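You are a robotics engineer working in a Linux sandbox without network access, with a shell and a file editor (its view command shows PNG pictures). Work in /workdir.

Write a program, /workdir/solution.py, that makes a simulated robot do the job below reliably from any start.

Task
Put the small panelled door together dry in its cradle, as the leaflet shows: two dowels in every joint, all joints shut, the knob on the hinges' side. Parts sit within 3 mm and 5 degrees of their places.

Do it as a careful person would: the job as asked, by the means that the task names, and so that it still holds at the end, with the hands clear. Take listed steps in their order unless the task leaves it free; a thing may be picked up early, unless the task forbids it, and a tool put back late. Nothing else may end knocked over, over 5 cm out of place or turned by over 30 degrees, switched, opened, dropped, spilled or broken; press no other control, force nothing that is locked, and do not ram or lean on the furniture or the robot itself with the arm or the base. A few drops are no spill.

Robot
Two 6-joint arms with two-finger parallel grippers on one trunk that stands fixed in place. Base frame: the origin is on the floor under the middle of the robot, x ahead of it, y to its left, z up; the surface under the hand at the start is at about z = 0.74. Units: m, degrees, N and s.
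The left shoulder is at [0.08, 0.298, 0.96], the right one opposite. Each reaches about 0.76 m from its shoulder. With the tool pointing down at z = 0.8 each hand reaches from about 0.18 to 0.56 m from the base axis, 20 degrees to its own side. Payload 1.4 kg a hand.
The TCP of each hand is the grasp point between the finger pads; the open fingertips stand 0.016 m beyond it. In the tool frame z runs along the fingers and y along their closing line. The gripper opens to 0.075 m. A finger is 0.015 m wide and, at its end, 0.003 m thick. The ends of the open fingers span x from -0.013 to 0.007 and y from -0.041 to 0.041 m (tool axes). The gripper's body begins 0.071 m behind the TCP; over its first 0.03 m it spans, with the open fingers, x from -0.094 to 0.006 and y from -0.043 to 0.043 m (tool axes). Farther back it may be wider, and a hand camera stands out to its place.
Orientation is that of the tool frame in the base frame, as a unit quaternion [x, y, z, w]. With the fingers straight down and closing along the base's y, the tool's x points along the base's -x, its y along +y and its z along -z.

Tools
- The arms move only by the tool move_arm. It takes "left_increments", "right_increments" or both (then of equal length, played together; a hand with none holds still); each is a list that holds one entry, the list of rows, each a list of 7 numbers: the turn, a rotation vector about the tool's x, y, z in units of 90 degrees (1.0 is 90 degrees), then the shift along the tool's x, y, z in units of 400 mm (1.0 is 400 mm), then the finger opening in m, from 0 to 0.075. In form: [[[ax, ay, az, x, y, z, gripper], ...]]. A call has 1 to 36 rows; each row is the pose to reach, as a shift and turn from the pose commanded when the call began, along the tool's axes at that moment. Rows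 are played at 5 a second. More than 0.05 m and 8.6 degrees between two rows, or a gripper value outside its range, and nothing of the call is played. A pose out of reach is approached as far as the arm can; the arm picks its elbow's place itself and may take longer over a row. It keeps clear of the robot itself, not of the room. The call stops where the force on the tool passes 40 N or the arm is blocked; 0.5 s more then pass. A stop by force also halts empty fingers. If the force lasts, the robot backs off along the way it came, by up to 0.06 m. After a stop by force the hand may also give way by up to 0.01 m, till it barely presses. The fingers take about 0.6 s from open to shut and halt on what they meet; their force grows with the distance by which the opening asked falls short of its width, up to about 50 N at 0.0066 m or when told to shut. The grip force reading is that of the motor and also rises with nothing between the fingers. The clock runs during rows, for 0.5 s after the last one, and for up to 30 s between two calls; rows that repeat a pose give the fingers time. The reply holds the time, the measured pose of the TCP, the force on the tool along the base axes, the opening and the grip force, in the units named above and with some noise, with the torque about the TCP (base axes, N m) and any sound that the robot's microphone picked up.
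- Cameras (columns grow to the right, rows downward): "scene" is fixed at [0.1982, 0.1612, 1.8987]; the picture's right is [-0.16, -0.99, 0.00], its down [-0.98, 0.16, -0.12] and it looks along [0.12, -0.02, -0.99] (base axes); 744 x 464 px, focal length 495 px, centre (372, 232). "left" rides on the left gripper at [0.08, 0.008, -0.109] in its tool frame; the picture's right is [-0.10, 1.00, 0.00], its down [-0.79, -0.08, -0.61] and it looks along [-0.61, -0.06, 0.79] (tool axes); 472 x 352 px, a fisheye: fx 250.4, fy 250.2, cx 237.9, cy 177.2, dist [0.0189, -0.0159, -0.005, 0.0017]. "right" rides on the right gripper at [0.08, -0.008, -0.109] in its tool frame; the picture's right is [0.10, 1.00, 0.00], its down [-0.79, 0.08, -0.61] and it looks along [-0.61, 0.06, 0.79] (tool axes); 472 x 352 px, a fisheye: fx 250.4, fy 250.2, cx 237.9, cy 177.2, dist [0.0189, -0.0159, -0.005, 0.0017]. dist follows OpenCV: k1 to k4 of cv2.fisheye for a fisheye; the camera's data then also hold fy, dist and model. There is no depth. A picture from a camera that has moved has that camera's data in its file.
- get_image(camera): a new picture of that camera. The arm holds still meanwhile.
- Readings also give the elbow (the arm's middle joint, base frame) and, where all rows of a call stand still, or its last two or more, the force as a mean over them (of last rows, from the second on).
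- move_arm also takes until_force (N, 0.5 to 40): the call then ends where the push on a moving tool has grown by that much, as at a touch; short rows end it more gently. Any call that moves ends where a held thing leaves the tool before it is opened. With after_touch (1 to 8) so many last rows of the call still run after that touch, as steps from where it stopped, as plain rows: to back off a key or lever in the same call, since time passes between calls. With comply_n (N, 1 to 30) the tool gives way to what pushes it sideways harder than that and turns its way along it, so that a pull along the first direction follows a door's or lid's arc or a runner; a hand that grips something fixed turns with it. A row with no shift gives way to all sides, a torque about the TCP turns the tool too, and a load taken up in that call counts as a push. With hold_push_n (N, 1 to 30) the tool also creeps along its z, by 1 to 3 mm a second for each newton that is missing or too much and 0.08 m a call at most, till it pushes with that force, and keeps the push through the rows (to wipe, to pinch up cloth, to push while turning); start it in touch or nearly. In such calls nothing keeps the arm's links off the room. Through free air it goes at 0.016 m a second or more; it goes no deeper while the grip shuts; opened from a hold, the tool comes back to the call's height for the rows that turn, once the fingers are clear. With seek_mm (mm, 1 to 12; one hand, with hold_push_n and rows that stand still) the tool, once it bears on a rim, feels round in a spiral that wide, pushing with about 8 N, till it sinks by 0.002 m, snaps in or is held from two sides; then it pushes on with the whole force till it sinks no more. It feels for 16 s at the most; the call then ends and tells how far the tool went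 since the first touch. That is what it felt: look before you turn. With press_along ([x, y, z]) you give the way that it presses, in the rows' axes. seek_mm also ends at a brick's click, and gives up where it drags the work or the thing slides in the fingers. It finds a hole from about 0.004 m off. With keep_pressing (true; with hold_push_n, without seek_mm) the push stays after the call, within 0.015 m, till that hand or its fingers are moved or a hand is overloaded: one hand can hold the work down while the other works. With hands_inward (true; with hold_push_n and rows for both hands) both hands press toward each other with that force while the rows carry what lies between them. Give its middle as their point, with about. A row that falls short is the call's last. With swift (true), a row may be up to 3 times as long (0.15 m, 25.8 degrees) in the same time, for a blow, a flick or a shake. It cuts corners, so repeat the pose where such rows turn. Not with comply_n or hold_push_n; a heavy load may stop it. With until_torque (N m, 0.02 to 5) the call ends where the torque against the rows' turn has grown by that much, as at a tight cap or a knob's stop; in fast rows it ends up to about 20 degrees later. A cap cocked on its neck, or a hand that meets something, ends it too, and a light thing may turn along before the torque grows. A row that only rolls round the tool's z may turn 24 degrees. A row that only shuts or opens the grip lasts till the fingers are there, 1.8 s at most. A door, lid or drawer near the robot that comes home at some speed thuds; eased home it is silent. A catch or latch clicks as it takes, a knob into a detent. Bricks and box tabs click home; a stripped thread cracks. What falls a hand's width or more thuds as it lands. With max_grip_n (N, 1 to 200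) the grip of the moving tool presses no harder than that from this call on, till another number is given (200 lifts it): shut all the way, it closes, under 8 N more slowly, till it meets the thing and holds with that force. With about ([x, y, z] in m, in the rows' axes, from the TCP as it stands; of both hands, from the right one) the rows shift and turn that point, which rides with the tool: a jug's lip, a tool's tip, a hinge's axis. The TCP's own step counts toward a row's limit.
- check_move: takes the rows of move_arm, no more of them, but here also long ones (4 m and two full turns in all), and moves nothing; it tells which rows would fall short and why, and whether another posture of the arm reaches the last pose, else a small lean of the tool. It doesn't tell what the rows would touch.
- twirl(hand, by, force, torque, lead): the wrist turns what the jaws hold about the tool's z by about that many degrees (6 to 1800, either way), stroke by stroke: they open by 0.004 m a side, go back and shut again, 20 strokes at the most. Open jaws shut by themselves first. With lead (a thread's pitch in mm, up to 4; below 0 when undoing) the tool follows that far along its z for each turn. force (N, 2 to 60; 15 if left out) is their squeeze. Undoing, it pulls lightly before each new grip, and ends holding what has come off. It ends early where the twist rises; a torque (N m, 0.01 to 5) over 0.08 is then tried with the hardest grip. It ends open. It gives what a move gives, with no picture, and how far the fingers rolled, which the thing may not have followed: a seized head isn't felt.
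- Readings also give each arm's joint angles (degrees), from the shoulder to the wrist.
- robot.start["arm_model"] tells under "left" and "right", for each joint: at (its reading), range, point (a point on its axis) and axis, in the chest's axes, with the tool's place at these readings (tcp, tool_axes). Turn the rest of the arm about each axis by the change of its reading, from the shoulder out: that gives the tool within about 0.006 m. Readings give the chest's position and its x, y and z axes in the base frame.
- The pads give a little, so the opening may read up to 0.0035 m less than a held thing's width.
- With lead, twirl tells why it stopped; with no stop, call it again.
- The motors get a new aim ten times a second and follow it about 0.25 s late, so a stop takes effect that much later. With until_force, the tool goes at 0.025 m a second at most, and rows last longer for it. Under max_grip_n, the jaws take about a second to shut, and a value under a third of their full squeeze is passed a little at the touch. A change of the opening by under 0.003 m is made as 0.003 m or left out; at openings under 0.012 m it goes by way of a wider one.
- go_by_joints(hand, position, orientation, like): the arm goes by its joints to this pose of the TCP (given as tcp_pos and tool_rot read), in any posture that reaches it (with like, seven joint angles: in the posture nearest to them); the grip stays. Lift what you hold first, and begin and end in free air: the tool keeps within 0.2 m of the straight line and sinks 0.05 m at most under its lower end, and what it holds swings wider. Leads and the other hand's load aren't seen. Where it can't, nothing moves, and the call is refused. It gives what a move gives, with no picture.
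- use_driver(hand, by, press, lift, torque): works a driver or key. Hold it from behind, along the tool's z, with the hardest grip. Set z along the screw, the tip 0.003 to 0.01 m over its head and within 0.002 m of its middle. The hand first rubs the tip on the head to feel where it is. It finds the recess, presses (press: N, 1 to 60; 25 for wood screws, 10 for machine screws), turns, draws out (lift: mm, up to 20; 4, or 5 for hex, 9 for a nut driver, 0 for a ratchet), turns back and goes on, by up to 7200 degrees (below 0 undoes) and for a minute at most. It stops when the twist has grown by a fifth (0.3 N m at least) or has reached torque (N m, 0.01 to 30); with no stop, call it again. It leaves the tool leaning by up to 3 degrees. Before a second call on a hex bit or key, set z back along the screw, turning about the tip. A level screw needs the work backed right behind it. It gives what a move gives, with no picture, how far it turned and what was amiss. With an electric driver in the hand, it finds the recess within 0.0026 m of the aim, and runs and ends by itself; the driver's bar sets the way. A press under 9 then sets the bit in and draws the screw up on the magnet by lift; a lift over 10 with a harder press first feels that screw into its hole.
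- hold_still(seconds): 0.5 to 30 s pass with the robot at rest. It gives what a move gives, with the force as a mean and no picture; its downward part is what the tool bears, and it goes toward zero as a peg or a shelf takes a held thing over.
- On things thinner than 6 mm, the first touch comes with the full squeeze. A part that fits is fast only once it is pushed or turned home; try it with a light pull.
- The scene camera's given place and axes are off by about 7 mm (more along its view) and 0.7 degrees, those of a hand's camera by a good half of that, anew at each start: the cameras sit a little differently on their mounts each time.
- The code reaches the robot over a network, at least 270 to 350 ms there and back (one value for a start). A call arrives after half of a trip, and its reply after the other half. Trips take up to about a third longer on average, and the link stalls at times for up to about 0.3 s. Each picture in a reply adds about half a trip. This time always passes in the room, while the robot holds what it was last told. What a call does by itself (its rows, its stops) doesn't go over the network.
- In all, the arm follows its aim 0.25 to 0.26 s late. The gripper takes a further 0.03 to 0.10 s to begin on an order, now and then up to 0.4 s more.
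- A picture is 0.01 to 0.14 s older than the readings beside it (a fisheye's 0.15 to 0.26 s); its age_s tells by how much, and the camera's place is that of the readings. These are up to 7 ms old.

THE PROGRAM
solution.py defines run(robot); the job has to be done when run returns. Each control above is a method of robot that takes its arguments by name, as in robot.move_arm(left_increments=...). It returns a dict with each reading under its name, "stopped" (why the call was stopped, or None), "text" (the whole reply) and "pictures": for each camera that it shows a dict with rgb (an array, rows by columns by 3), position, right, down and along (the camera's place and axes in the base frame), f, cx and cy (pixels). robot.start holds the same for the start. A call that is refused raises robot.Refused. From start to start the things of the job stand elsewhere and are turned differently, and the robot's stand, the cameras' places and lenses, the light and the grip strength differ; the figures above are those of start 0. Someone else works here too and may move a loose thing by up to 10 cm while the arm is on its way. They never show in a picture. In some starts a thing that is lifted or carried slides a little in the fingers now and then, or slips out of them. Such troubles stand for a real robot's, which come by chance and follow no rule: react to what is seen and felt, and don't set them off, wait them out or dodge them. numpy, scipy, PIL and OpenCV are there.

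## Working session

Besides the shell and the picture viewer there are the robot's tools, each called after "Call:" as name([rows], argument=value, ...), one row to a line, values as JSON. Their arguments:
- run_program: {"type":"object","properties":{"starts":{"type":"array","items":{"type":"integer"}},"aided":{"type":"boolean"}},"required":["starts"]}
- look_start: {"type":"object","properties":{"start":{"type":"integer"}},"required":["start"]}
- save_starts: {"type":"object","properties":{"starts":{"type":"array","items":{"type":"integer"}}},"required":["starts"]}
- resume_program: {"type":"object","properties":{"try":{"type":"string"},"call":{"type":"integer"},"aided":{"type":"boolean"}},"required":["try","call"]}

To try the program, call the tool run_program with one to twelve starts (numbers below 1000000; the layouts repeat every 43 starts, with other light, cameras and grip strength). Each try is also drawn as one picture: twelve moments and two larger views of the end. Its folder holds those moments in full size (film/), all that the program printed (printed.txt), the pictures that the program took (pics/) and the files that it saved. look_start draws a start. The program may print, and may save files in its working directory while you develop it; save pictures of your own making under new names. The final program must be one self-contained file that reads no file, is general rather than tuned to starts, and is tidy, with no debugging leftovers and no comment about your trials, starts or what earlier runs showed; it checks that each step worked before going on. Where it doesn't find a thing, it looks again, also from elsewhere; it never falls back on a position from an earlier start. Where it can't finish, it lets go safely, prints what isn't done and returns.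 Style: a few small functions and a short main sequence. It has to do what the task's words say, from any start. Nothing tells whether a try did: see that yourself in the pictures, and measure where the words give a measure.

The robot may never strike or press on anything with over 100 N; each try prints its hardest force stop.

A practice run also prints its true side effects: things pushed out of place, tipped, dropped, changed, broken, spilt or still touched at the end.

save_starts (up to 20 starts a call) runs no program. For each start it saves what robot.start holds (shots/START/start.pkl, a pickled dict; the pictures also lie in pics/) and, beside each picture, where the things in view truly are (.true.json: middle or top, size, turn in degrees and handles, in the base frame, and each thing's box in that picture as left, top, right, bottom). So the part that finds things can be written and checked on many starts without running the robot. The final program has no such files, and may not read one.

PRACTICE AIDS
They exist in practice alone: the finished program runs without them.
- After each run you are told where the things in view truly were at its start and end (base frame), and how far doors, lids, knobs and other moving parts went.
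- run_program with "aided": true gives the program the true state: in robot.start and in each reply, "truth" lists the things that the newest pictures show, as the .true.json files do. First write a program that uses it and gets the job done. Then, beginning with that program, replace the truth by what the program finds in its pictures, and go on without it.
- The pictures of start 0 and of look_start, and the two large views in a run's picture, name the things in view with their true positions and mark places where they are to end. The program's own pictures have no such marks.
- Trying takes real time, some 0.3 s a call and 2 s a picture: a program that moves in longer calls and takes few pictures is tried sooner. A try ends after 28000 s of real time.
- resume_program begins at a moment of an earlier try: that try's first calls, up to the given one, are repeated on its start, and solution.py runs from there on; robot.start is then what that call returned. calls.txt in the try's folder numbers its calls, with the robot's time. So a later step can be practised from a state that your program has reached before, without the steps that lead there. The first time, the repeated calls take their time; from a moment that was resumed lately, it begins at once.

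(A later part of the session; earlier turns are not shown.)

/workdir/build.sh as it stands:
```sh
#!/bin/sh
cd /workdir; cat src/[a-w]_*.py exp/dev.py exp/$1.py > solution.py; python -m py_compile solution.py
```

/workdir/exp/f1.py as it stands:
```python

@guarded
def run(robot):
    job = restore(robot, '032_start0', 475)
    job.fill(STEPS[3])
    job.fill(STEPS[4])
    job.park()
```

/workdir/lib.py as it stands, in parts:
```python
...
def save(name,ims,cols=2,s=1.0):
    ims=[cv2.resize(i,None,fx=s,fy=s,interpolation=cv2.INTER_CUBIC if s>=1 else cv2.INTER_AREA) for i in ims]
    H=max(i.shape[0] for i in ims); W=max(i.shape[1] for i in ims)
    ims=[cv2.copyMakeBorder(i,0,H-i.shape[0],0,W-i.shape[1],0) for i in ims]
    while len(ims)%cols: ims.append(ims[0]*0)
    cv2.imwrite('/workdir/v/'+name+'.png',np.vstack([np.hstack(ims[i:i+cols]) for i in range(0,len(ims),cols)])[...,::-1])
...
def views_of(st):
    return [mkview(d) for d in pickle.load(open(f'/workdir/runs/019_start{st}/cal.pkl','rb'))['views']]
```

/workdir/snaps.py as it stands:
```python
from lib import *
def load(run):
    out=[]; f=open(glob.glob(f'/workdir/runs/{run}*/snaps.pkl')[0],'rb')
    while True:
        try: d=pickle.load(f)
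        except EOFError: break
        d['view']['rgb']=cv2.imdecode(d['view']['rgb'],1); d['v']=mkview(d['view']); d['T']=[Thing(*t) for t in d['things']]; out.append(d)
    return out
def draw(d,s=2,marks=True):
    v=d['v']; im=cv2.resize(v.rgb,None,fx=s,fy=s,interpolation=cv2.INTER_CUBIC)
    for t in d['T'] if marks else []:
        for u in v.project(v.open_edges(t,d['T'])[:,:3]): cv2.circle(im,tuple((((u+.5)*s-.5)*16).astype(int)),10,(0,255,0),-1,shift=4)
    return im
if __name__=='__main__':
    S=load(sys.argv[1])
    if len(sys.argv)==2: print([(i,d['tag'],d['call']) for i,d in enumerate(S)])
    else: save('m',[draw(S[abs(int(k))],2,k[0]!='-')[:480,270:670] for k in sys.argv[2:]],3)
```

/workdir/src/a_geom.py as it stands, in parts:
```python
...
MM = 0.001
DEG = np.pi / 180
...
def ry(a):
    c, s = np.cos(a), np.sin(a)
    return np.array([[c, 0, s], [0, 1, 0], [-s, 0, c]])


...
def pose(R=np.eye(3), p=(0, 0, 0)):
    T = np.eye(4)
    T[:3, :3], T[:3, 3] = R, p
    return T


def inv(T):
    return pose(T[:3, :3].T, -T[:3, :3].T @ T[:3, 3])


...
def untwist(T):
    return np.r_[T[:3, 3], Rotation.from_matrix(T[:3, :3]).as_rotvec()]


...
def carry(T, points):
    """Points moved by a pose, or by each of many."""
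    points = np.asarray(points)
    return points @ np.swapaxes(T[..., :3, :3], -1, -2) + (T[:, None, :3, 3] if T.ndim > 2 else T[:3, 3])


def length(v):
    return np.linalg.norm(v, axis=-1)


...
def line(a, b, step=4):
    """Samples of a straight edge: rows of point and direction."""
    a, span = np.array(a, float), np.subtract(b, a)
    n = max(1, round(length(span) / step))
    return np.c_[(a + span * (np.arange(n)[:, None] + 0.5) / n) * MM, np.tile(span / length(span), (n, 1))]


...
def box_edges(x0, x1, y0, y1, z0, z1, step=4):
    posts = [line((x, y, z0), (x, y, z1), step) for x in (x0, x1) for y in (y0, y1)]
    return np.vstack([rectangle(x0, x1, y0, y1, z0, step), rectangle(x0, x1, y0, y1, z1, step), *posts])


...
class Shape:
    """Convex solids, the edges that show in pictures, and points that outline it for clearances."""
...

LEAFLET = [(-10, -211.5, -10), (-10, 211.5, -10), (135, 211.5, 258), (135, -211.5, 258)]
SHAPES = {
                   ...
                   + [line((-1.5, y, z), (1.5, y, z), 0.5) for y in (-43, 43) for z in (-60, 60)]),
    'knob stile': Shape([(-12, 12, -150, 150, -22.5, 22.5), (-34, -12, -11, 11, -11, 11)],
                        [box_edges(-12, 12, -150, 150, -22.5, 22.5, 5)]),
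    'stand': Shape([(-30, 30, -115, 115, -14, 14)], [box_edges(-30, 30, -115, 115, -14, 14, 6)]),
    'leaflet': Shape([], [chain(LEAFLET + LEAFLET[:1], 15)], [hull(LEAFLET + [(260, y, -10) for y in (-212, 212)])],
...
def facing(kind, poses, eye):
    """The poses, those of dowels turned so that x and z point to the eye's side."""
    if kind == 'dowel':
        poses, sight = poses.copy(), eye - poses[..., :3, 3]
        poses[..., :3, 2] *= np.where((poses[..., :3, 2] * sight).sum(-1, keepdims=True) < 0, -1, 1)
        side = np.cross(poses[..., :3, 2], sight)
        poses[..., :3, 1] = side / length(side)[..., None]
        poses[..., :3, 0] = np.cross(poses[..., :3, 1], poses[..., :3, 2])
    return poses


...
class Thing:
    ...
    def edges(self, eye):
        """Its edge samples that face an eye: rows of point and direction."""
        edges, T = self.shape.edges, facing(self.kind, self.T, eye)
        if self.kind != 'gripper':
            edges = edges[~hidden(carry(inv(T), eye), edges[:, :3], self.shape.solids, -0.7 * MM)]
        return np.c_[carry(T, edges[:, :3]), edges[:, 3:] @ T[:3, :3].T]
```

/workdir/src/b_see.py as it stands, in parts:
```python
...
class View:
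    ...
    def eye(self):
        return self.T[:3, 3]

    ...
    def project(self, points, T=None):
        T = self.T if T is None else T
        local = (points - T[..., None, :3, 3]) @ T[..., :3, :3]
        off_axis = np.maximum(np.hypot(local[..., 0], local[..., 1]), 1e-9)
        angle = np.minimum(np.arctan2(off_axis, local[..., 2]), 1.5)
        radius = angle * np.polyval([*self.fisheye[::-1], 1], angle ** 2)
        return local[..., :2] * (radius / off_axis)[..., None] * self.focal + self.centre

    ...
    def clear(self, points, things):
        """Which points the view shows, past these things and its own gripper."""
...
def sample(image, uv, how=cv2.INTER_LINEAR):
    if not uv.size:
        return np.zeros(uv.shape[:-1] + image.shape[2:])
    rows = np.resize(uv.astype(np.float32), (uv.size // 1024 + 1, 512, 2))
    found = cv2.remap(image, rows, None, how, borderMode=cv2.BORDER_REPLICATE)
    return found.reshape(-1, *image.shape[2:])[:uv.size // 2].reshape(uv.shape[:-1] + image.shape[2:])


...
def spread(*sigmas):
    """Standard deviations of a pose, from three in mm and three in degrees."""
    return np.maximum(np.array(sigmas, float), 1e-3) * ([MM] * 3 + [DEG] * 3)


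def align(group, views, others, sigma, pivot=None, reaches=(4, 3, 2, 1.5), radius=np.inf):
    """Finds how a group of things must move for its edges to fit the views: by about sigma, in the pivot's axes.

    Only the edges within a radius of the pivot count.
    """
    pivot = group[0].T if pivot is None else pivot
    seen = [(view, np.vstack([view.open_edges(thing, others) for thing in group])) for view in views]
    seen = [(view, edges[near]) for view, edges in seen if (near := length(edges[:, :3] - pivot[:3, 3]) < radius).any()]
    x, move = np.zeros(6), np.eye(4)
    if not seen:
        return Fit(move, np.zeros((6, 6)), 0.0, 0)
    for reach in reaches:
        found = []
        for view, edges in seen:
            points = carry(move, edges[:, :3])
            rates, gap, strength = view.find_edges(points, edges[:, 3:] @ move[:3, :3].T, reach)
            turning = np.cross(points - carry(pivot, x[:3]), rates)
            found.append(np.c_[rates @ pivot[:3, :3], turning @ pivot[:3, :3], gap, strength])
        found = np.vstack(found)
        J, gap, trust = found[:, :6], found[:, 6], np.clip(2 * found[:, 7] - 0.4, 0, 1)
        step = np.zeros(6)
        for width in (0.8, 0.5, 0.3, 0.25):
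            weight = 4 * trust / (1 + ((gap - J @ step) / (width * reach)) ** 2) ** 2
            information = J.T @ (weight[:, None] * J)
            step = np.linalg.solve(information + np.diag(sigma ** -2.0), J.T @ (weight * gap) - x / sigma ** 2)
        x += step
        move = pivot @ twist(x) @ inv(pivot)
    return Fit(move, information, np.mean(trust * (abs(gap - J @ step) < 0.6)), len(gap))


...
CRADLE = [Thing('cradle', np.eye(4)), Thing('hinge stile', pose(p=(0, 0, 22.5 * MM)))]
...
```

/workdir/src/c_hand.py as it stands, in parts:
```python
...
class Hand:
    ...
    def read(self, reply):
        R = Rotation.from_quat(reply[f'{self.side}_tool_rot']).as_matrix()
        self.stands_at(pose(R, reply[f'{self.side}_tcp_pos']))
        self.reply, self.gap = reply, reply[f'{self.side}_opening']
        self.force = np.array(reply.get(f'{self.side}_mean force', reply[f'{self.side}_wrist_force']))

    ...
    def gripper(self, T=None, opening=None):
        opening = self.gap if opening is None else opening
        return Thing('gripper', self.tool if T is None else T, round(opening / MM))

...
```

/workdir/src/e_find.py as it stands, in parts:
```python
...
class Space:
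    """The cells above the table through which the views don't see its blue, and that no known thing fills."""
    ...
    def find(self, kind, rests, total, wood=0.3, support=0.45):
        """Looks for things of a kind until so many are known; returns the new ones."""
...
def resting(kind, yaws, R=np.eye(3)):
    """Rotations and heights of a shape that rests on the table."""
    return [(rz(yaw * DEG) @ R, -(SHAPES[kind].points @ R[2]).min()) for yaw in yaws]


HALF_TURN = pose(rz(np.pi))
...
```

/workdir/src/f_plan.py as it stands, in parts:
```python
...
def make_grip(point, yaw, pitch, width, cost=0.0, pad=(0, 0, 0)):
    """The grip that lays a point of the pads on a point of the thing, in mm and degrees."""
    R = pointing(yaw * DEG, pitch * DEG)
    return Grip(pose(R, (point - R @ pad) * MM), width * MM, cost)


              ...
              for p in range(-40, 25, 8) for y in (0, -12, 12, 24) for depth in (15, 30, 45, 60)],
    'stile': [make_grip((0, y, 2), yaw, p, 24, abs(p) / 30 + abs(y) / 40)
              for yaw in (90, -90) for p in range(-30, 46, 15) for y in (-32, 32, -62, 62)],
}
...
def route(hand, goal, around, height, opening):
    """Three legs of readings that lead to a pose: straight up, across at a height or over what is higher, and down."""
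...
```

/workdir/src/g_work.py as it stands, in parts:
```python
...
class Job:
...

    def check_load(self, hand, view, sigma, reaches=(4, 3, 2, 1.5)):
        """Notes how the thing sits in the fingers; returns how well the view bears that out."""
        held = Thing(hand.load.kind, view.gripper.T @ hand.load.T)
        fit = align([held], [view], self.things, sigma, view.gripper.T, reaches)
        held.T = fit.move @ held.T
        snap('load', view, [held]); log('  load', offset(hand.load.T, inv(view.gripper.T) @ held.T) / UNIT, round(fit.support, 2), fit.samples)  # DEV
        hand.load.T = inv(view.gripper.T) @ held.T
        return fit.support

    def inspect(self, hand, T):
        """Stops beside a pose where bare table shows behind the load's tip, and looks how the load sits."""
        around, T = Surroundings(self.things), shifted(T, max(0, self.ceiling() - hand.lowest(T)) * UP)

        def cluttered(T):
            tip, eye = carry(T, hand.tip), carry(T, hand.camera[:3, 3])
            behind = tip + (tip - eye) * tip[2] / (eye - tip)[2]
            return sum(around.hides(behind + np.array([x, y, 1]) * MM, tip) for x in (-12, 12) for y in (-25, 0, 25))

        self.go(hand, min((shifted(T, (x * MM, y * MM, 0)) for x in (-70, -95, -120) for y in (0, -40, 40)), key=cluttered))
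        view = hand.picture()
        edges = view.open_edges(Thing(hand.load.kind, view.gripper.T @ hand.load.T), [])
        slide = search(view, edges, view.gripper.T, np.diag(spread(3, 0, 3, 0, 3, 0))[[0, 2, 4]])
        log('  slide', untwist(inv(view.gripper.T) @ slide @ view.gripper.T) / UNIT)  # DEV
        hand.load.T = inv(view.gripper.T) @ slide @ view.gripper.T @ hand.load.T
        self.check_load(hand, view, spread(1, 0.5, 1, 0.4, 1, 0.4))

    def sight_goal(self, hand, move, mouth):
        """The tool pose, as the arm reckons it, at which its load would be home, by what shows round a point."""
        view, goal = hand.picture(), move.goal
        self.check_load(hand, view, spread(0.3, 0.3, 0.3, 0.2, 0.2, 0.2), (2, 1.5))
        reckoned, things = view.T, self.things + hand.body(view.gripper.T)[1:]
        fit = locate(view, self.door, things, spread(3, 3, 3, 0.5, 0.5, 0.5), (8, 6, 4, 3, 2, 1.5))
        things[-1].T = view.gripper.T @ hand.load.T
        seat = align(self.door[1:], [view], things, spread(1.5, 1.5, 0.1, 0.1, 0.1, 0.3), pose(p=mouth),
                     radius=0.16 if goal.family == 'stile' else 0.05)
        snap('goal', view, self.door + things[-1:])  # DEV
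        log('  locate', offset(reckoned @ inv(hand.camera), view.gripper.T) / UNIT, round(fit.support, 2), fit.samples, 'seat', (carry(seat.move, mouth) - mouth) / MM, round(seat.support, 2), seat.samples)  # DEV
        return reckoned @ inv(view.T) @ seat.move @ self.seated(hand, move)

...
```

```bash
cd /workdir; ./L 033 | grep -v -e steer -e '^  load' -e locate | cut -c1-110 | head -120
```

```text
MOVE @475 left dowel [ -37.6 -265.1   20.7] yaw -9 pitch 20 -> [   0. -136.  155.] yaw -30 pitch 20 cost 4.1
  hover [ 0.7 -1.5 -0.  -0.   0.1  0.2] 0.81 48 tool-hover [-0.2  0.7  2.8 -0.2 -0.   0.2]
  shut 8.5 [ 0.8 -0.2 -0.7 -0.1 -0.3 -0.1]
  slide [-1.9 -0.   2.  -0.   0.6 -0. ]
  press 7 0 [ 0.5  0.3 16.6] [-0.1 -0.2 -0.1] [-0.4 -0.1  5.5]
  press 13 0 [ 0.8  0.5 15.4] [-0.  -0.3 -0.1] [ 1.  -0.6 12.4]
  press 16 12 [0.8 1.2 9.1] [ 0.5  0.1 -0.4] [-3.   1.4 12.7]
  press 19 12 [0.6 1.3 1.5] [ 0.6  0.  -0.9] [ 2.8 -1.7 17.7]
  press 22 12 [ 0.9  1.9 -0.8] [ 0.8 -0.2 -0.9] [ 1.2 -0.4 21.7]
  press 25 12 [ 1.   1.6 -1.2] [ 0.7 -0.4 -1.1] [-0.8 -0.3 24.3]
  press 8 0 [ 1.9  1.1 -0.2] [ 0.5 -0.6 -0.7] [-1.8  0.7  6.2]
  press 0 0 [ 0.8  1.3 -0.5] [ 0.4 -0.4 -0.5] [ 0.4 -0.6  0.3]
== checkpoint 510 t=996
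MOVE @510 left dowel [-135.6  -97.2   20.2] yaw -24 pitch 20 -> [  0. -11. 155.] yaw -75 pitch 20 cost 5.2
  hover [ 0.1 -1.  -0.2  0.1 -0.1  0.2] 0.91 48 tool-hover [ 2.7 -0.9  2.1 -0.5  0.  -0.2]
  shut 8.5 [-0.4 -0.1 -0.3  0.  -0.4 -0. ]
  slide [-1.4 -0.   1.6  0.   1.7 -0. ]
  press 7 0 [ 0.5  0.4 18.8] [ 0.  -0.3  0.1] [-0.5  0.2  7.2]
  press 13 0 [ 0.   1.1 15.6] [0.3 0.1 0. ] [ 1.5 -0.8 12.1]
  press 16 12 [ 0.8  1.5 10.3] [ 0.4  0.3 -0.8] [ 4.6 -1.  14.2]
  press 19 12 [-0.7  1.8  1.2] [ 0.6  0.7 -1. ] [ 0.6 -0.3 15.8]
  press 22 12 [0.1 1.6 0.1] [ 0.4 -0.  -0.9] [-2.2 -0.6 20.5]
  press 25 12 [-1.2  2.3 -1.5] [ 0.7  0.1 -0.8] [-0.9 -0.1 22.7]
  press 28 12 [-1.5  2.3 -4.6] [ 0.9  0.2 -0.8] [ 2.9 -1.  27.4]
  press 8 0 [-0.3  2.3 -1. ] [ 0.8 -0.2 -0.7] [ 0.2 -0.5  8.4]
  press 0 0 [-0.4  1.5 -1.2] [ 0.7  0.2 -0.4] [-3.2  0.2 -1.8]
== checkpoint 546 t=1062
MOVE @546 left dowel [-107.3 -446.5   20.2] yaw -55 pitch 32 -> [   0. -114.  155.] yaw -75 pitch 32 cost 5.6
  hover [ 1.4 -2.5  0.6  0.1 -0.1  0. ] 0.95 41 tool-hover [ 0.7  0.2 -1.6  0.   0.2 -0.1]
  shut 8.5 [ 0.4  0.   0.2  0.2 -0.   0.1]
  slide [ 0.6  0.  -3.3  0.   2.   0. ]
  press 7 0 [ 0.8 -0.7 23.8] [-0.5 -0.2 -0. ] [ 0.6 -0.4  7.7]
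  press 13 0 [ 0.7 -0.1 24.4] [-0.4 -0.2 -0.1] [ 1.1 -0.6 13.6]
  press 0 0 [ 0.7  0.3 23.4] [-0.5 -0.3 -0.3] [-0.5 -0.3  0.2]
  slide [ 0.9  0.   1.5 -0.  -0.6  0. ]
  press 7 0 [ 0.3  1.3 20.9] [ 0.1 -0.   0.1] [-0.2 -0.7  6.4]
  press 13 0 [ 0.   2.3 17.7] [ 0.5  0.2 -0. ] [ 1.1 -0.5 12.3]
  press 16 12 [-0.4  1.9 12.1] [ 0.4  0.3 -0.9] [ 1.2 -0.2 14.2]
  press 19 12 [0.1 1.8 5.5] [ 0.2  0.1 -0.3] [-3.4 -0.3 16.5]
  press 22 12 [-0.8  2.4  1.9] [ 0.6  0.1 -0.6] [ 0.4 -0.8 21.5]
  press 25 12 [-0.6  1.9 -0.3] [ 0.4 -0.  -1. ] [ 0.4 -1.  25.2]
  press 28 12 [-0.5  1.7 -2.6] [ 0.5  0.1 -0.6] [-0.3 -0.7 28.7]
  press 8 0 [0.9 0.7 2.1] [ 0.4 -0.2  0.1] [-0.2  1.4 10.1]
  press 0 0 [-0.8  0.7  1.9] [ 0.3  0.1 -0. ] [-1.5  0.8 -0.7]
== checkpoint 603 t=1160
MOVE @603 left dowel [-174.7 -492.    19.9] yaw -68 pitch 32 -> [  0.  11. 155.] yaw -75 pitch 32 cost 6.1
  hover [ 0.3 -2.4  1.   0.1 -0.  -0. ] 0.96 48 tool-hover [-0.2 -0.8  2.7 -1.  -0.3 -0. ]
  shut 8.5 [ 1.2  0.3 -2.7 -0.1 -0.1  0.2]
  slide [-0.1  0.   0.8 -0.   0.1  0. ]
  press 7 0 [ 1.9  1.7 21.3] [ 0.3 -0.7 -0.1] [-1.2 -0.6  6.3]
  press 13 0 [ 2.2  2.2 21.7] [ 0.5 -0.7  0.1] [-0.3 -0.3 14. ]
  press 0 0 [ 2.5  1.2 21.1] [ 0.1 -0.7 -0.1] [-1.3 -0.1 -0.7]
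  slide [0.  0.  0.4 0.  0.1 0. ]
  press 7 0 [-0.2  0.5 16.1] [ 0. -0. -0.] [ 1.8 -0.3  7.4]
  press 13 0 [-0.1  0.6 13.7] [ 0.1  0.2 -0.2] [-0.5 -1.  12.1]
  press 16 12 [0.1 1.6 5.5] [ 0.6  0.3 -0.7] [ 2.4 -0.8 14.4]
  press 19 12 [0.4 0.5 4.7] [ 0.2 -0.1 -0.8] [-0.2 -0.4 18.4]
  press 22 12 [-0.9  0.6  3.4] [ 0.1 -0.1 -0.9] [ 0.9 -0.2 22.1]
  press 25 12 [-0.6  1.2  3.2] [ 0.4 -0.1 -0.9] [ 0.7 -0.4 26.1]
  press 28 12 [-0.9  1.5 -0.3] [ 0.5  0.2 -0.7] [ 1.7  0.7 26.9]
  press 28 12 [-1.   0.9 -0.6] [ 0.3 -0.  -0.9] [ 0.7 -1.  27.9]
  press 8 0 [0.8 1.1 3.3] [ 0.3 -0.4 -0.4] [-1.9 -0.5  8.4]
  press 0 0 [-0.1  0.6  3.5] [ 0.  -0.1  0. ] [-1.6 -0.3 -0.1]
== checkpoint 661 t=1262
MOVE @661 right dowel [  93.8 -402.4   20.1] yaw -1 pitch 20 -> table [ -80.6 -229.3   20. ] yaw 30 pitch 20 c
  hover [-0.7 -0.5  0.3  0.1  0.1 -0. ] 0.82 48 tool-hover [ 0.6 -3.5  5.7  0.4 -0.2 -0.2]
  shut 8.8 [-1.8 -0.2 -2.6 -0.1  0.2 -0.2]
  set down [-0.3  0.  -0.3 -0.1  0.1 -0. ]
== checkpoint 681 t=1306
MOVE @681 left dowel [ -80.9 -229.3   20. ] yaw -30 pitch 20 -> [  0. 114. 155.] yaw -75 pitch 20 cost 4.3
  hover [-0.5 -1.   0.3  0.1  0.1  0.1] 0.87 48 tool-hover [ 2.9  2.7  0.7  0.  -0.1  0.2]
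  shut 8.7 [-0.9  1.2 -0.9  0.2  0.2  0. ]
  slide [-0.5  0.   0.6  0.   0.2 -0. ]
  press 7 0 [-0.5  0.9 19.4] [0.2 0.3 0. ] [-1.4 -0.4  5.9]
  press 13 0 [-1.5  1.3 14.1] [ 0.1  0.8 -0. ] [-0.9 -0.8 10.6]
  press 16 12 [-1.9  2.3  4.8] [ 0.4  1.  -0.6] [-1.2 -1.1 11.1]
  press 19 12 [-0.1  3.2  1.2] [ 0.8  0.2 -1. ] [ 1.4  0.5 19.5]
  press 22 12 [-1.3  2.9 -0.3] [ 0.7  0.6 -1.4] [ 0.1 -1.7 21.5]
  press 25 12 [-1.2  3.4 -0.2] [ 0.9 -0.  -1. ] [ 0.5  0.1 25.1]
  press 8 0 [-1.   3.4  0.4] [ 1.  -0.1 -1.1] [ 1.9 -0.2 10. ]
  press 0 0 [-0.7  1.8  0.4] [ 0.8  0.1 -0.4] [-3.1 -0.2 -1.5]
== checkpoint 718 t=1379
MOVE @718 left knob stile [-149.2 -267.8   22.5] yaw -89 pitch -0 -> [  0.    0.  177.5] yaw -90 pitch -0 cost
  hover [ 1.4  0.  -0.7 -0.  -1.  -0.1] 1.0 153 tool-hover [ 1.   0.3  2.2 -0.6  0.2 -0.2]
  shut 23.7 [-1.9  1.4  0.8  0.6  0.2  0. ]
  slide [ 0.8  0.   0.3 -0.   1.7 -0. ]
  press 7 0 [ 0.4  0.8 21.4] [-0.1 -0.4 -0. ] [-3.6  0.6  5.4]
  press 13 0 [ 0.1  1.8 20.7] [0.4 0.1 0. ] [-1.6  0.1 11.4]
  press 0 0 [-0.1  1.8 20.5] [ 0.4  0.3 -0.1] [ 3.6 -0.9  0.4]
  slide [ 1.   0.   0.4 -0.   0.7 -0. ]
  press 7 0 [ 0.6  0.6 20.7] [ 0.2 -0.2  0.1] [-2.7  0.7  5. ]
  press 13 0 [ 0.5  0.9 20.4] [ 0.1 -0.3 -0. ] [ 0.6 -0.4 13.4]
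  press 0 0 [ 0.3  1.2 20. ] [ 0.2  0.3 -0.1] [-4.2  0.7 -2.6]
  slide [ 2.   0.   0.6 -0.   1.9 -0. ]
  press 7 0 [ 0.4  1.2 19.8] [ 0.2 -0.4 -0.1] [ 1.5 -0.5  7.5]
  press 13 0 [ 0.8  1.8 19.9] [ 0.3 -0.3 -0.2] [ 0.2 -0.7 12.7]
  press 0 0 [-1.1  2.  19.6] [ 0.2  0.1 -0.1] [ 0.3 -0.4 -1. ]
  slide [ 0.6  0.   0.4  0.   2.1 -0. ]
  press 7 0 [-0.2  1.1 19.5] [ 0.4 -0.1 -0. ] [-0.9 -0.4  6.5]
  press 13 0 [-0.2  1.5 19.3] [ 0.5 -0.2 -0.3] [-1.6 -1.  12.3]
  press 0 0 [-0.8  1.4 19.1] [ 0.5 -0.1 -0.3] [-0.6 -0.1 -0.9]
  slide [ 2.9  0.   0.1  0.   1.8 -0. ]
  press 7 0 [-0.8  2.5 19.1] [ 0.5 -0.  -0.1] [-2.1  0.4  5.8]
  press 13 0 [-0.   2.8 19.1] [ 0.5 -0.6 -0.3] [-0.7 -0.8 12.3]
  press 0 0 [-0.2  2.4 18.5] [ 0.5 -0.  -0.1] [-0.4 -0.2 -0.4]
  slide [ 0.9  0.  -0.3 -0.   1.5 -0. ]
  press 7 0 [-1.1  0.8 19.9] [ 0.3 -0.3  0. ] [ 0.7 -0.4  7.1]
  press 13 0 [-0.5  0.7 19.7] [ 0.3 -0.3 -0. ] [-1.1  0.1 11.8]
  press 0 0 [-1.2  0.8 19.3] [ 0.4 -0.1 -0.1] [ 2.5 -0.8  0.9]
Traceback (most recent call last):
<run_path>.Trouble: the knob stile does not go in
```

```bash
cd /workdir
python - <<'EOF'
from snaps import *
S=load('033')
print([(i,d['tag'],d['call']) for i,d in enumerate(S) if d['call']>716][:12])
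for d in S:
    if d['call']>716 and d['tag'] in('goal',):
        print(d['call'],[(t['name'][:5],t['centre'],t['yaw'],t['tilt']) for t in d['truth'] if 'knob' in t['name']], d['T'][-1].at/MM, untwist(d['T'][-1].T)[3:]/DEG)
d=[d for d in S if d['call']>716 and d['tag']=='goal'][0]
print([(t['centre'],t['tilt']) for t in d['truth'] if 'dowel' in t['name'] and 'holder' not in t['name']])
K=[d for d in S if d['call']>716]
save('m',[draw(K[k],1.3) for k in (0,1,2,6)],2)
EOF
```

```text
[(47, 'hover', 722), (48, 'load', 729), (49, 'load', 732), (50, 'load', 734), (51, 'goal', 734), (52, 'load', 739), (53, 'goal', 739), (54, 'load', 751), (55, 'load', 753), (56, 'goal', 753), (57, 'load', 758), (58, 'goal', 758)]
734 [('knob ', [0.484, 0.219, 0.963], -89.0, 1)] [ -0.3    1.2  221.52] [0.3  0.36 0.39]
739 [('knob ', [0.484, 0.219, 0.943], -90.0, 1)] [ -0.2    1.52 201.96] [ 0.07  0.54 -0.04]
753 [('knob ', [0.482, 0.217, 0.958], -90.0, 1)] [ -1.71   0.71 216.51] [0.02 0.45 0.02]
758 [('knob ', [0.483, 0.217, 0.942], -90.0, 1)] [ -0.97   0.7  200.45] [0.13 0.92 0.  ]
772 [('knob ', [0.484, 0.215, 0.96], -90.0, 1)] [ -0.45   1.07 218.08] [0.42 0.06 0.1 ]
777 [('knob ', [0.484, 0.215, 0.943], -90.0, 2)] [  0.22   1.59 200.59] [-0.07  0.74  0.31]
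791 [('knob ', [0.487, 0.213, 0.962], -90.0, 2)] [  2.64  -0.59 218.91] [ 0.28  0.11 -0.16]
796 [('knob ', [0.485, 0.215, 0.945], -90.0, 2)] [  0.23   1.2  202.02] [-0.03  0.53  0.07]
810 [('knob ', [0.484, 0.212, 0.961], -90.0, 2)] [ -0.02   1.26 218.53] [ 0.09 -0.1  -0.07]
815 [('knob ', [0.484, 0.211, 0.946], -89.0, 2)] [ -0.15   0.8  202.87] [-0.18  0.19  0.32]
829 [('knob ', [0.483, 0.208, 0.963], -90.0, 1)] [ -1.71  -1.92 220.83] [0.03 0.05 0.06]
834 [('knob ', [0.485, 0.211, 0.943], -90.0, 1)] [  0.37   1.37 200.04] [ 0.1   0.76 -0.09]
[([0.495, 0.334, 0.894], 0), ([0.494, 0.085, 0.894], 2), ([0.495, 0.232, 0.898], 2), ([0.494, 0.107, 0.895], 2)]
```

View /workdir/v/m.png

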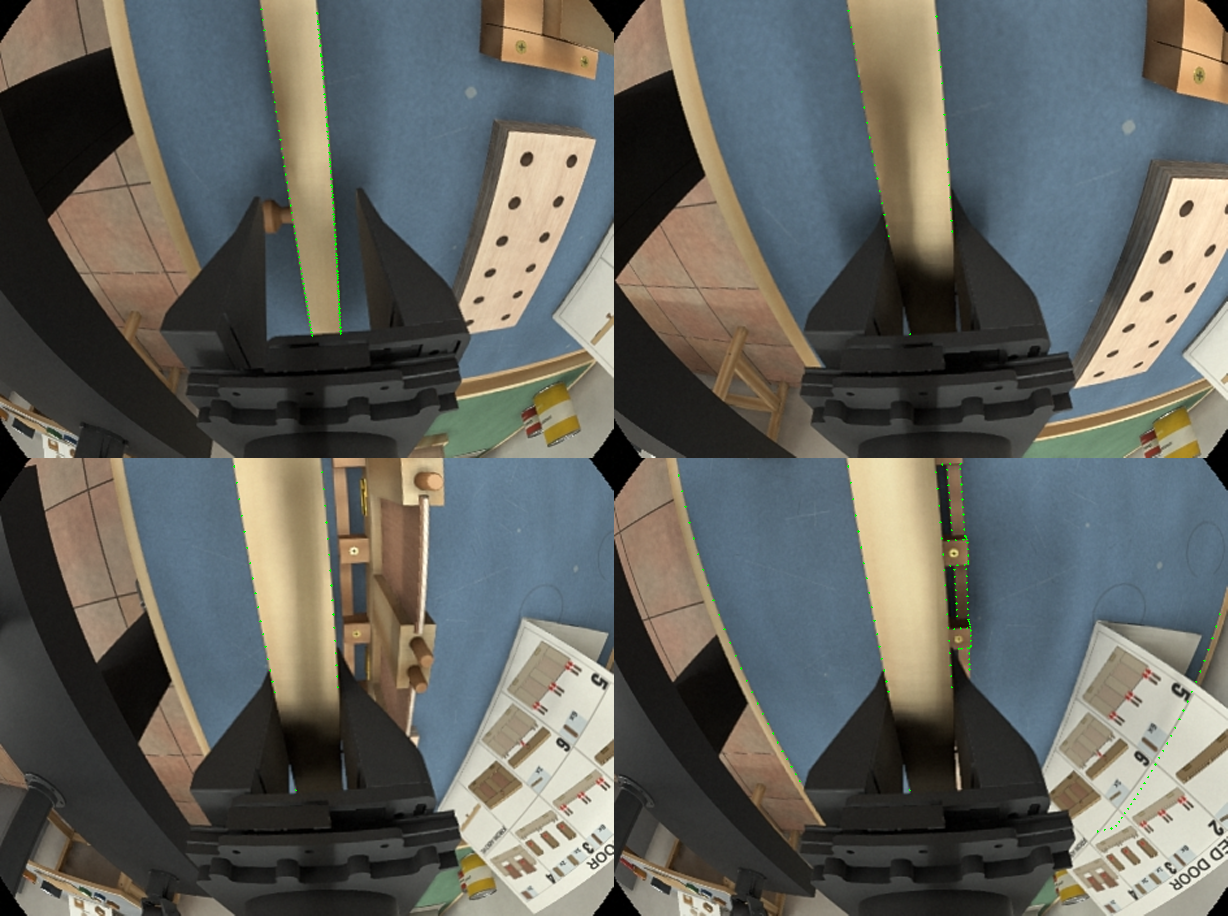

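```bash
cd /workdir; cat > kn.py <<'EOF'
from lib import *
ims=[]
for st in (0,2,3,16,18,21):
    V=views_of(st)
    sp=Space(V,CRADLE); 
    def log(*a): pass
    k=sp.find('knob stile',resting('knob stile',range(0,360,2)),1)[0]
    knobs=[carry(k.T,[(side*27*MM,y*MM,0) for y in (-5,0,5)]) for side in (-1,1)]
    seen=[sum((sample(v.warmth,v.project(kn))>0.15)|~v.clear(kn,[]) for v in V) for kn in knobs]
    if seen[1].sum()>seen[0].sum(): k.T=k.T@HALF_TURN
    c=carry(k.T,(-0.025,0,0))
    ok=[v for v in V if v.clear(c[None],[])[0]]
    ok.sort(key=lambda v: length(v.eye-c)+1.0*abs(carry(inv(k.T),v.eye)[0]+0.025))
    for v in ok[:2]:
        g=np.stack(np.meshgrid(np.arange(-45,15,.2),np.arange(-30,30,.2),[0]),-1)[:,:,0]*MM
        uv=v.project(carry(k.T,g.reshape(-1,3))).reshape(300,300,2).astype(np.float32)
        im=cv2.remap(v.rgb,uv,None,cv2.INTER_CUBIC)
        for x in range(-40,15,10): cv2.line(im,((x+45)*5,0),((x+45)*5,12),(255,0,0))
        for y in range(-20,30,10): cv2.line(im,(0,(y+30)*5),(12,(y+30)*5),(255,0,0))
        cv2.putText(im,str((carry(inv(k.T),v.eye)/MM).round()),(5,290),0,.45,(255,255,0))
        ims.append(im)
save('m',ims,4)
EOF
OMP_NUM_THREADS=1 python kn.py
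```

```text
    knob stile [-149.3 -267.6   22.5] tilt 0 0.89 0 0.43834108527131777 True
    knob stile [-168.8  -212.84   22.5 ] tilt 0 0.76 0 0.43255536332179945 True
    knob stile [ -92.44 -418.91   22.5 ] tilt 0 0.79 0 0.41015458015267175 True
    knob stile [-156.12 -169.23   22.5 ] tilt 0 0.9 0 0.4368797653958944 True
    knob stile [-204.33 -190.24   22.5 ] tilt 0 0.9 0 0.45089401709401705 True
    knob stile [-193.8 -269.4   22.5] tilt 0 0.86 0 0.4581203883495146 True
```

View /workdir/v/m.png

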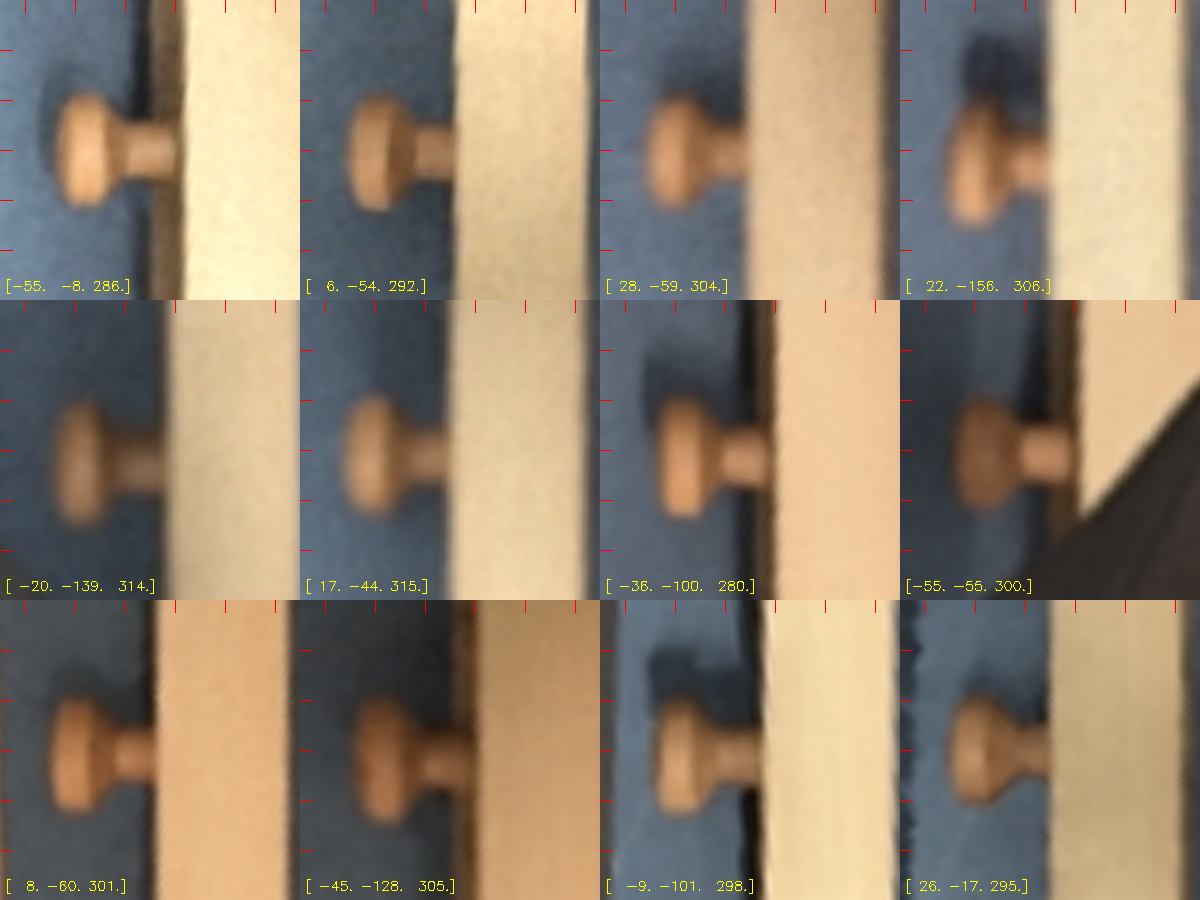

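```bash
cd /workdir; python - <<'EOF'
p='src/a_geom.py'; s=open(p).read()
s=s.replace("""    'knob stile': Shape([(-12, 12, -150, 150, -22.5, 22.5), (-34, -12, -11, 11, -11, 11)],
                        [box_edges(-12, 12, -150, 150, -22.5, 22.5, 5)]),
""","""    'knob stile': Shape([(-12, 12, -150, 150, -22.5, 22.5), (-34, -12, -11, 11, -7, 15)],
                        [box_edges(-12, 12, -150, 150, -22.5, 22.5, 5)]),
    'knob': Shape([(-5, 5, -5, 5, -2, 2)], [line((0, y, -2), (0, y, 2), 0.4) for y in (-11, 11)]),
""")
s=s.replace("""LEAFLET = [""","""KNOB = pose(ry(90 * DEG), (-28 * MM, 0, 4.5 * MM))
LEAFLET = [""")
s=s.replace('''    """The poses, those of dowels turned so that x and z point to the eye's side."""
    if kind == 'dowel':''','''    """The poses, those of round things turned so that x and z point to the eye's side."""
    if kind in ('dowel', 'knob'):''')
s=s.replace('''        return np.c_[carry(T, edges[:, :3]), edges[:, 3:] @ T[:3, :3].T]
''','''        edges = np.c_[carry(T, edges[:, :3]), edges[:, 3:] @ T[:3, :3].T]
        return np.vstack([edges, Thing('knob', T @ KNOB).edges(eye)]) if self.kind == 'knob stile' else edges
''')
open(p,'w').write(s)
EOF
cat > kn.py <<'EOF'
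from lib import *
import lib
lib.log=lambda *a: None
for st in (0,2,3,16,18,21,23,31):
    V=views_of(st)
    sp=Space(V,CRADLE)
    k=sp.find('knob stile',resting('knob stile',range(0,360,2)),1)[0]
    knobs=[carry(k.T,[(side*27*MM,y*MM,0) for y in (-5,0,5)]) for side in (-1,1)]
    seen=[sum((sample(v.warmth,v.project(kn))>0.15)|~v.clear(kn,[]) for v in V) for kn in knobs]
    if seen[1].sum()>seen[0].sum(): k.T=k.T@HALF_TURN
    kn=Thing('knob',k.T@KNOB)
    ok=[v for v in V if carry(inv(k.T),v.eye)[0]<0.06]
    f=align([kn],ok,[],spread(0,3,5,0,0,0),pose(k.T[:3,:3],kn.at),(3,2,1.5,1.5))
    print(st,carry(inv(k.T)@f.move,kn.at)/MM,round(f.support,2),f.samples)
EOF
OMP_NUM_THREADS=1 python kn.py
```

```text
0 [-28.    -0.28   2.84] 0.45 180
2 [-28.    -0.16   2.69] 0.44 100
3 [-28.    -0.67   4.6 ] 0.65 80
16 [-28.    -0.32   2.78] 0.53 200
18 [-28.    -0.13   2.79] 0.57 80
21 [-28.    -0.95   2.71] 0.5 80
23 [-28.    -0.29   2.05] 0.5 120
31 [-28.    -0.37   2.09] 0.5 80
```

```bash
cd /workdir; python - <<'EOF'
p='src/a_geom.py'; s=open(p).read()
s=s.replace("(-28 * MM, 0, 4.5 * MM)","(-28 * MM, 0, 3 * MM)").replace("(-34, -12, -11, 11, -7, 15)","(-34, -12, -11, 11, -8, 14)")
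open(p,'w').write(s)
p='src/f_plan.py'; s=open(p).read()
s=s.replace('''    'stile': [make_grip((0, y, 2), yaw, p, 24, abs(p) / 30 + abs(y) / 40)
              for yaw in (90, -90) for p in range(-30, 46, 15) for y in (-32, 32, -62, 62)],''','''    'stile': [make_grip((0, side * y, 2), side * 90, p, 24, abs(p) / 30 + y / 20)
              for side in (1, -1) for p in range(-45, 46, 15) for y in (26, 38, 50)],''')
open(p,'w').write(s)
p='src/b_see.py'; s=open(p).read()
s=s.replace("reaches=(4, 3, 2, 1.5), radius=np.inf):","reaches=(4, 3, 2, 1.5), radius=np.inf, move=np.eye(4)):")
s=s.replace("    Only the edges within a radius of the pivot count.\n","    Only the edges within a radius of the pivot count. They are first sought where the given move takes them.\n")
s=s.replace("    x, move = np.zeros(6), np.eye(4)\n","    x = untwist(inv(pivot) @ move @ pivot)\n")
open(p,'w').write(s)
p='src/g_work.py'; s=open(p).read()
s=s.replace("def check_load(self, hand, view, sigma, reaches=(4, 3, 2, 1.5)):","def check_load(self, hand, view, sigma, **options):")
s=s.replace("view.gripper.T, reaches)\n        held.T","view.gripper.T, **options)\n        held.T")
s=s.replace('''        hand.load.T = inv(view.gripper.T) @ slide @ view.gripper.T @ hand.load.T
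        self.check_load(hand, view, spread(1, 0.5, 1, 0.4, 1, 0.4))
''','''        self.check_load(hand, view, spread(0.8, 0.5, 0.8, 0.4, 1, 0.4), move=slide)
''')
s=s.replace("0.2, 0.2, 0.2), (2, 1.5))","0.2, 0.2, 0.2), reaches=(2, 1.5))")
open(p,'w').write(s)
EOF
sed -i "s/'032_start0', 475/'033_start0', 718/" exp/f1.py; ./build.sh f1
```

```text
(no output)
```

Call:
resume_program(try="033_start0", call=718, aided=true)

```text
start 0: the program ran to its end; ended at 1445 s after 36 calls; force stops 0; side effects: none; picture: runs/034_start0/film.png
truly, at the start (base frame, m): knob stile middle [0.335, -0.048, 0.762], turned -89.0 degrees; end rail middle [0.374, 0.313, 0.795], turned -98.0 degrees; twin-grooved rail middle [0.335, 0.171, 0.795], turned 97.0 degrees; end rail middle [0.413, 0.66, 0.795], turned -166.0 degrees; plywood door panel middle [0.315, 0.563, 0.806], turned -69.0 degrees; plywood door panel middle [0.357, 0.45, 0.806], turned -69.0 degrees; fluted dowel middle [0.255, 0.01, 0.76], turned 90.0 degrees; fluted dowel middle [0.267, 0.124, 0.76], turned 43.0 degrees; fluted dowel middle [0.36, 0.123, 0.76], turned -177.0 degrees; fluted dowel middle [0.588, -0.182, 0.76], turned 179.0 degrees; fluted dowel middle [0.458, -0.045, 0.76], turned 120.0 degrees; fluted dowel middle [0.395, 0.084, 0.76], turned -167.0 degrees; fluted dowel middle [0.375, 0.195, 0.76], turned -150.0 degrees; fluted dowel middle [0.265, 0.047, 0.76], turned 160.0 degrees; fluted dowel middle [0.42, 0.004, 0.76], turned 122.0 degrees; fluted dowel middle [0.32, -0.271, 0.76], turned -129.0 degrees
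truly, at the end (base frame, m): knob stile middle [0.483, 0.22, 0.917], turned -90.0 degrees; end rail middle [0.494, 0.345, 0.84], turned -90.0 degrees; twin-grooved rail middle [0.495, 0.22, 0.84], turned 91.0 degrees; end rail middle [0.495, 0.095, 0.84], turned 90.0 degrees; plywood door panel middle [0.495, 0.157, 0.839], turned 90.0 degrees; plywood door panel middle [0.495, 0.282, 0.839], turned 90.0 degrees; slotted block middle [0.334, 0.506, 0.754], turned -68.0 degrees; wide top board middle [0.317, -0.677, 0.764], turned -90.0 degrees; narrow top board middle [0.317, -0.781, 0.764], turned -90.0 degrees; long board rest middle [0.317, -0.775, 0.75], turned -90.0 degrees; shelf board middle [0.435, -0.7, 0.763], turned -90.0 degrees
```

```bash
cd /workdir; ./L 034 | grep -v -e steer | cut -c1-110 | head -70
```

```text
MOVE @718 left knob stile [-149.2 -267.8   22.5] yaw -89 pitch -0 -> [  0.    0.  177.5] yaw -90 pitch -0 cost
  hover [ 0.5 -2.2 -0.3 -0.3 -0.6 -0.1] 0.98 164 tool-hover [ 1.8  0.6  2.5 -0.5  0.3  0.1]
  shut 23.7 [-0.4 -0.2  0.2  0.1 -0.  -0.2]
  load [-0.  -0.1 -0.5  0.   0.   0.1] 0.99 55
  slide [ 0.5  0.  -1.3  0.   1.   0. ]
  load [ 0.2 -0.  -0.2  0.1 -0.1 -0. ] 1.0 55
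  load [ 0.1  0.  -0.1  0.   0.  -0. ] 0.98 54
  locate [ 0.1 -0.4 -0.1  0.   0.2  0. ] 0.97 94 seat [0. 0. 0.] 0.0 0
  load [-0.  -0.   0.1  0.  -0.   0. ] 0.98 55
  locate [-0.5 -0.6 -0.4  0.1  0.3 -0. ] 0.98 98 seat [0. 0. 0.] 0.0 0
  press 7 0 [-2.2 -1.6  7.2] [-0.5  1.1 -0.1] [0.1 0.8 2.3]
  press 13 0 [-0.4 -1.7  2.5] [-0.7  0.6 -0.2] [ 2.6 -1.2 13.1]
  press 16 12 [-0.2 -2.9 -0.8] [-2.3  0.3 -0.4] [-2.1  2.3 14.6]
  press 19 12 [ 0.2 -3.2 -2. ] [-2.4  0.4 -0.3] [-1.3  3.  17.2]
  press 8 0 [-1.1 -2.8 -2.6] [-2.3  0.3 -0.2] [2.1 0.3 9. ]
  press 0 0 [-1.5 -1.9 -2.9] [-1.7  0.3 -0. ] [1.3 0.1 1.5]
== checkpoint 752 t=1436
```

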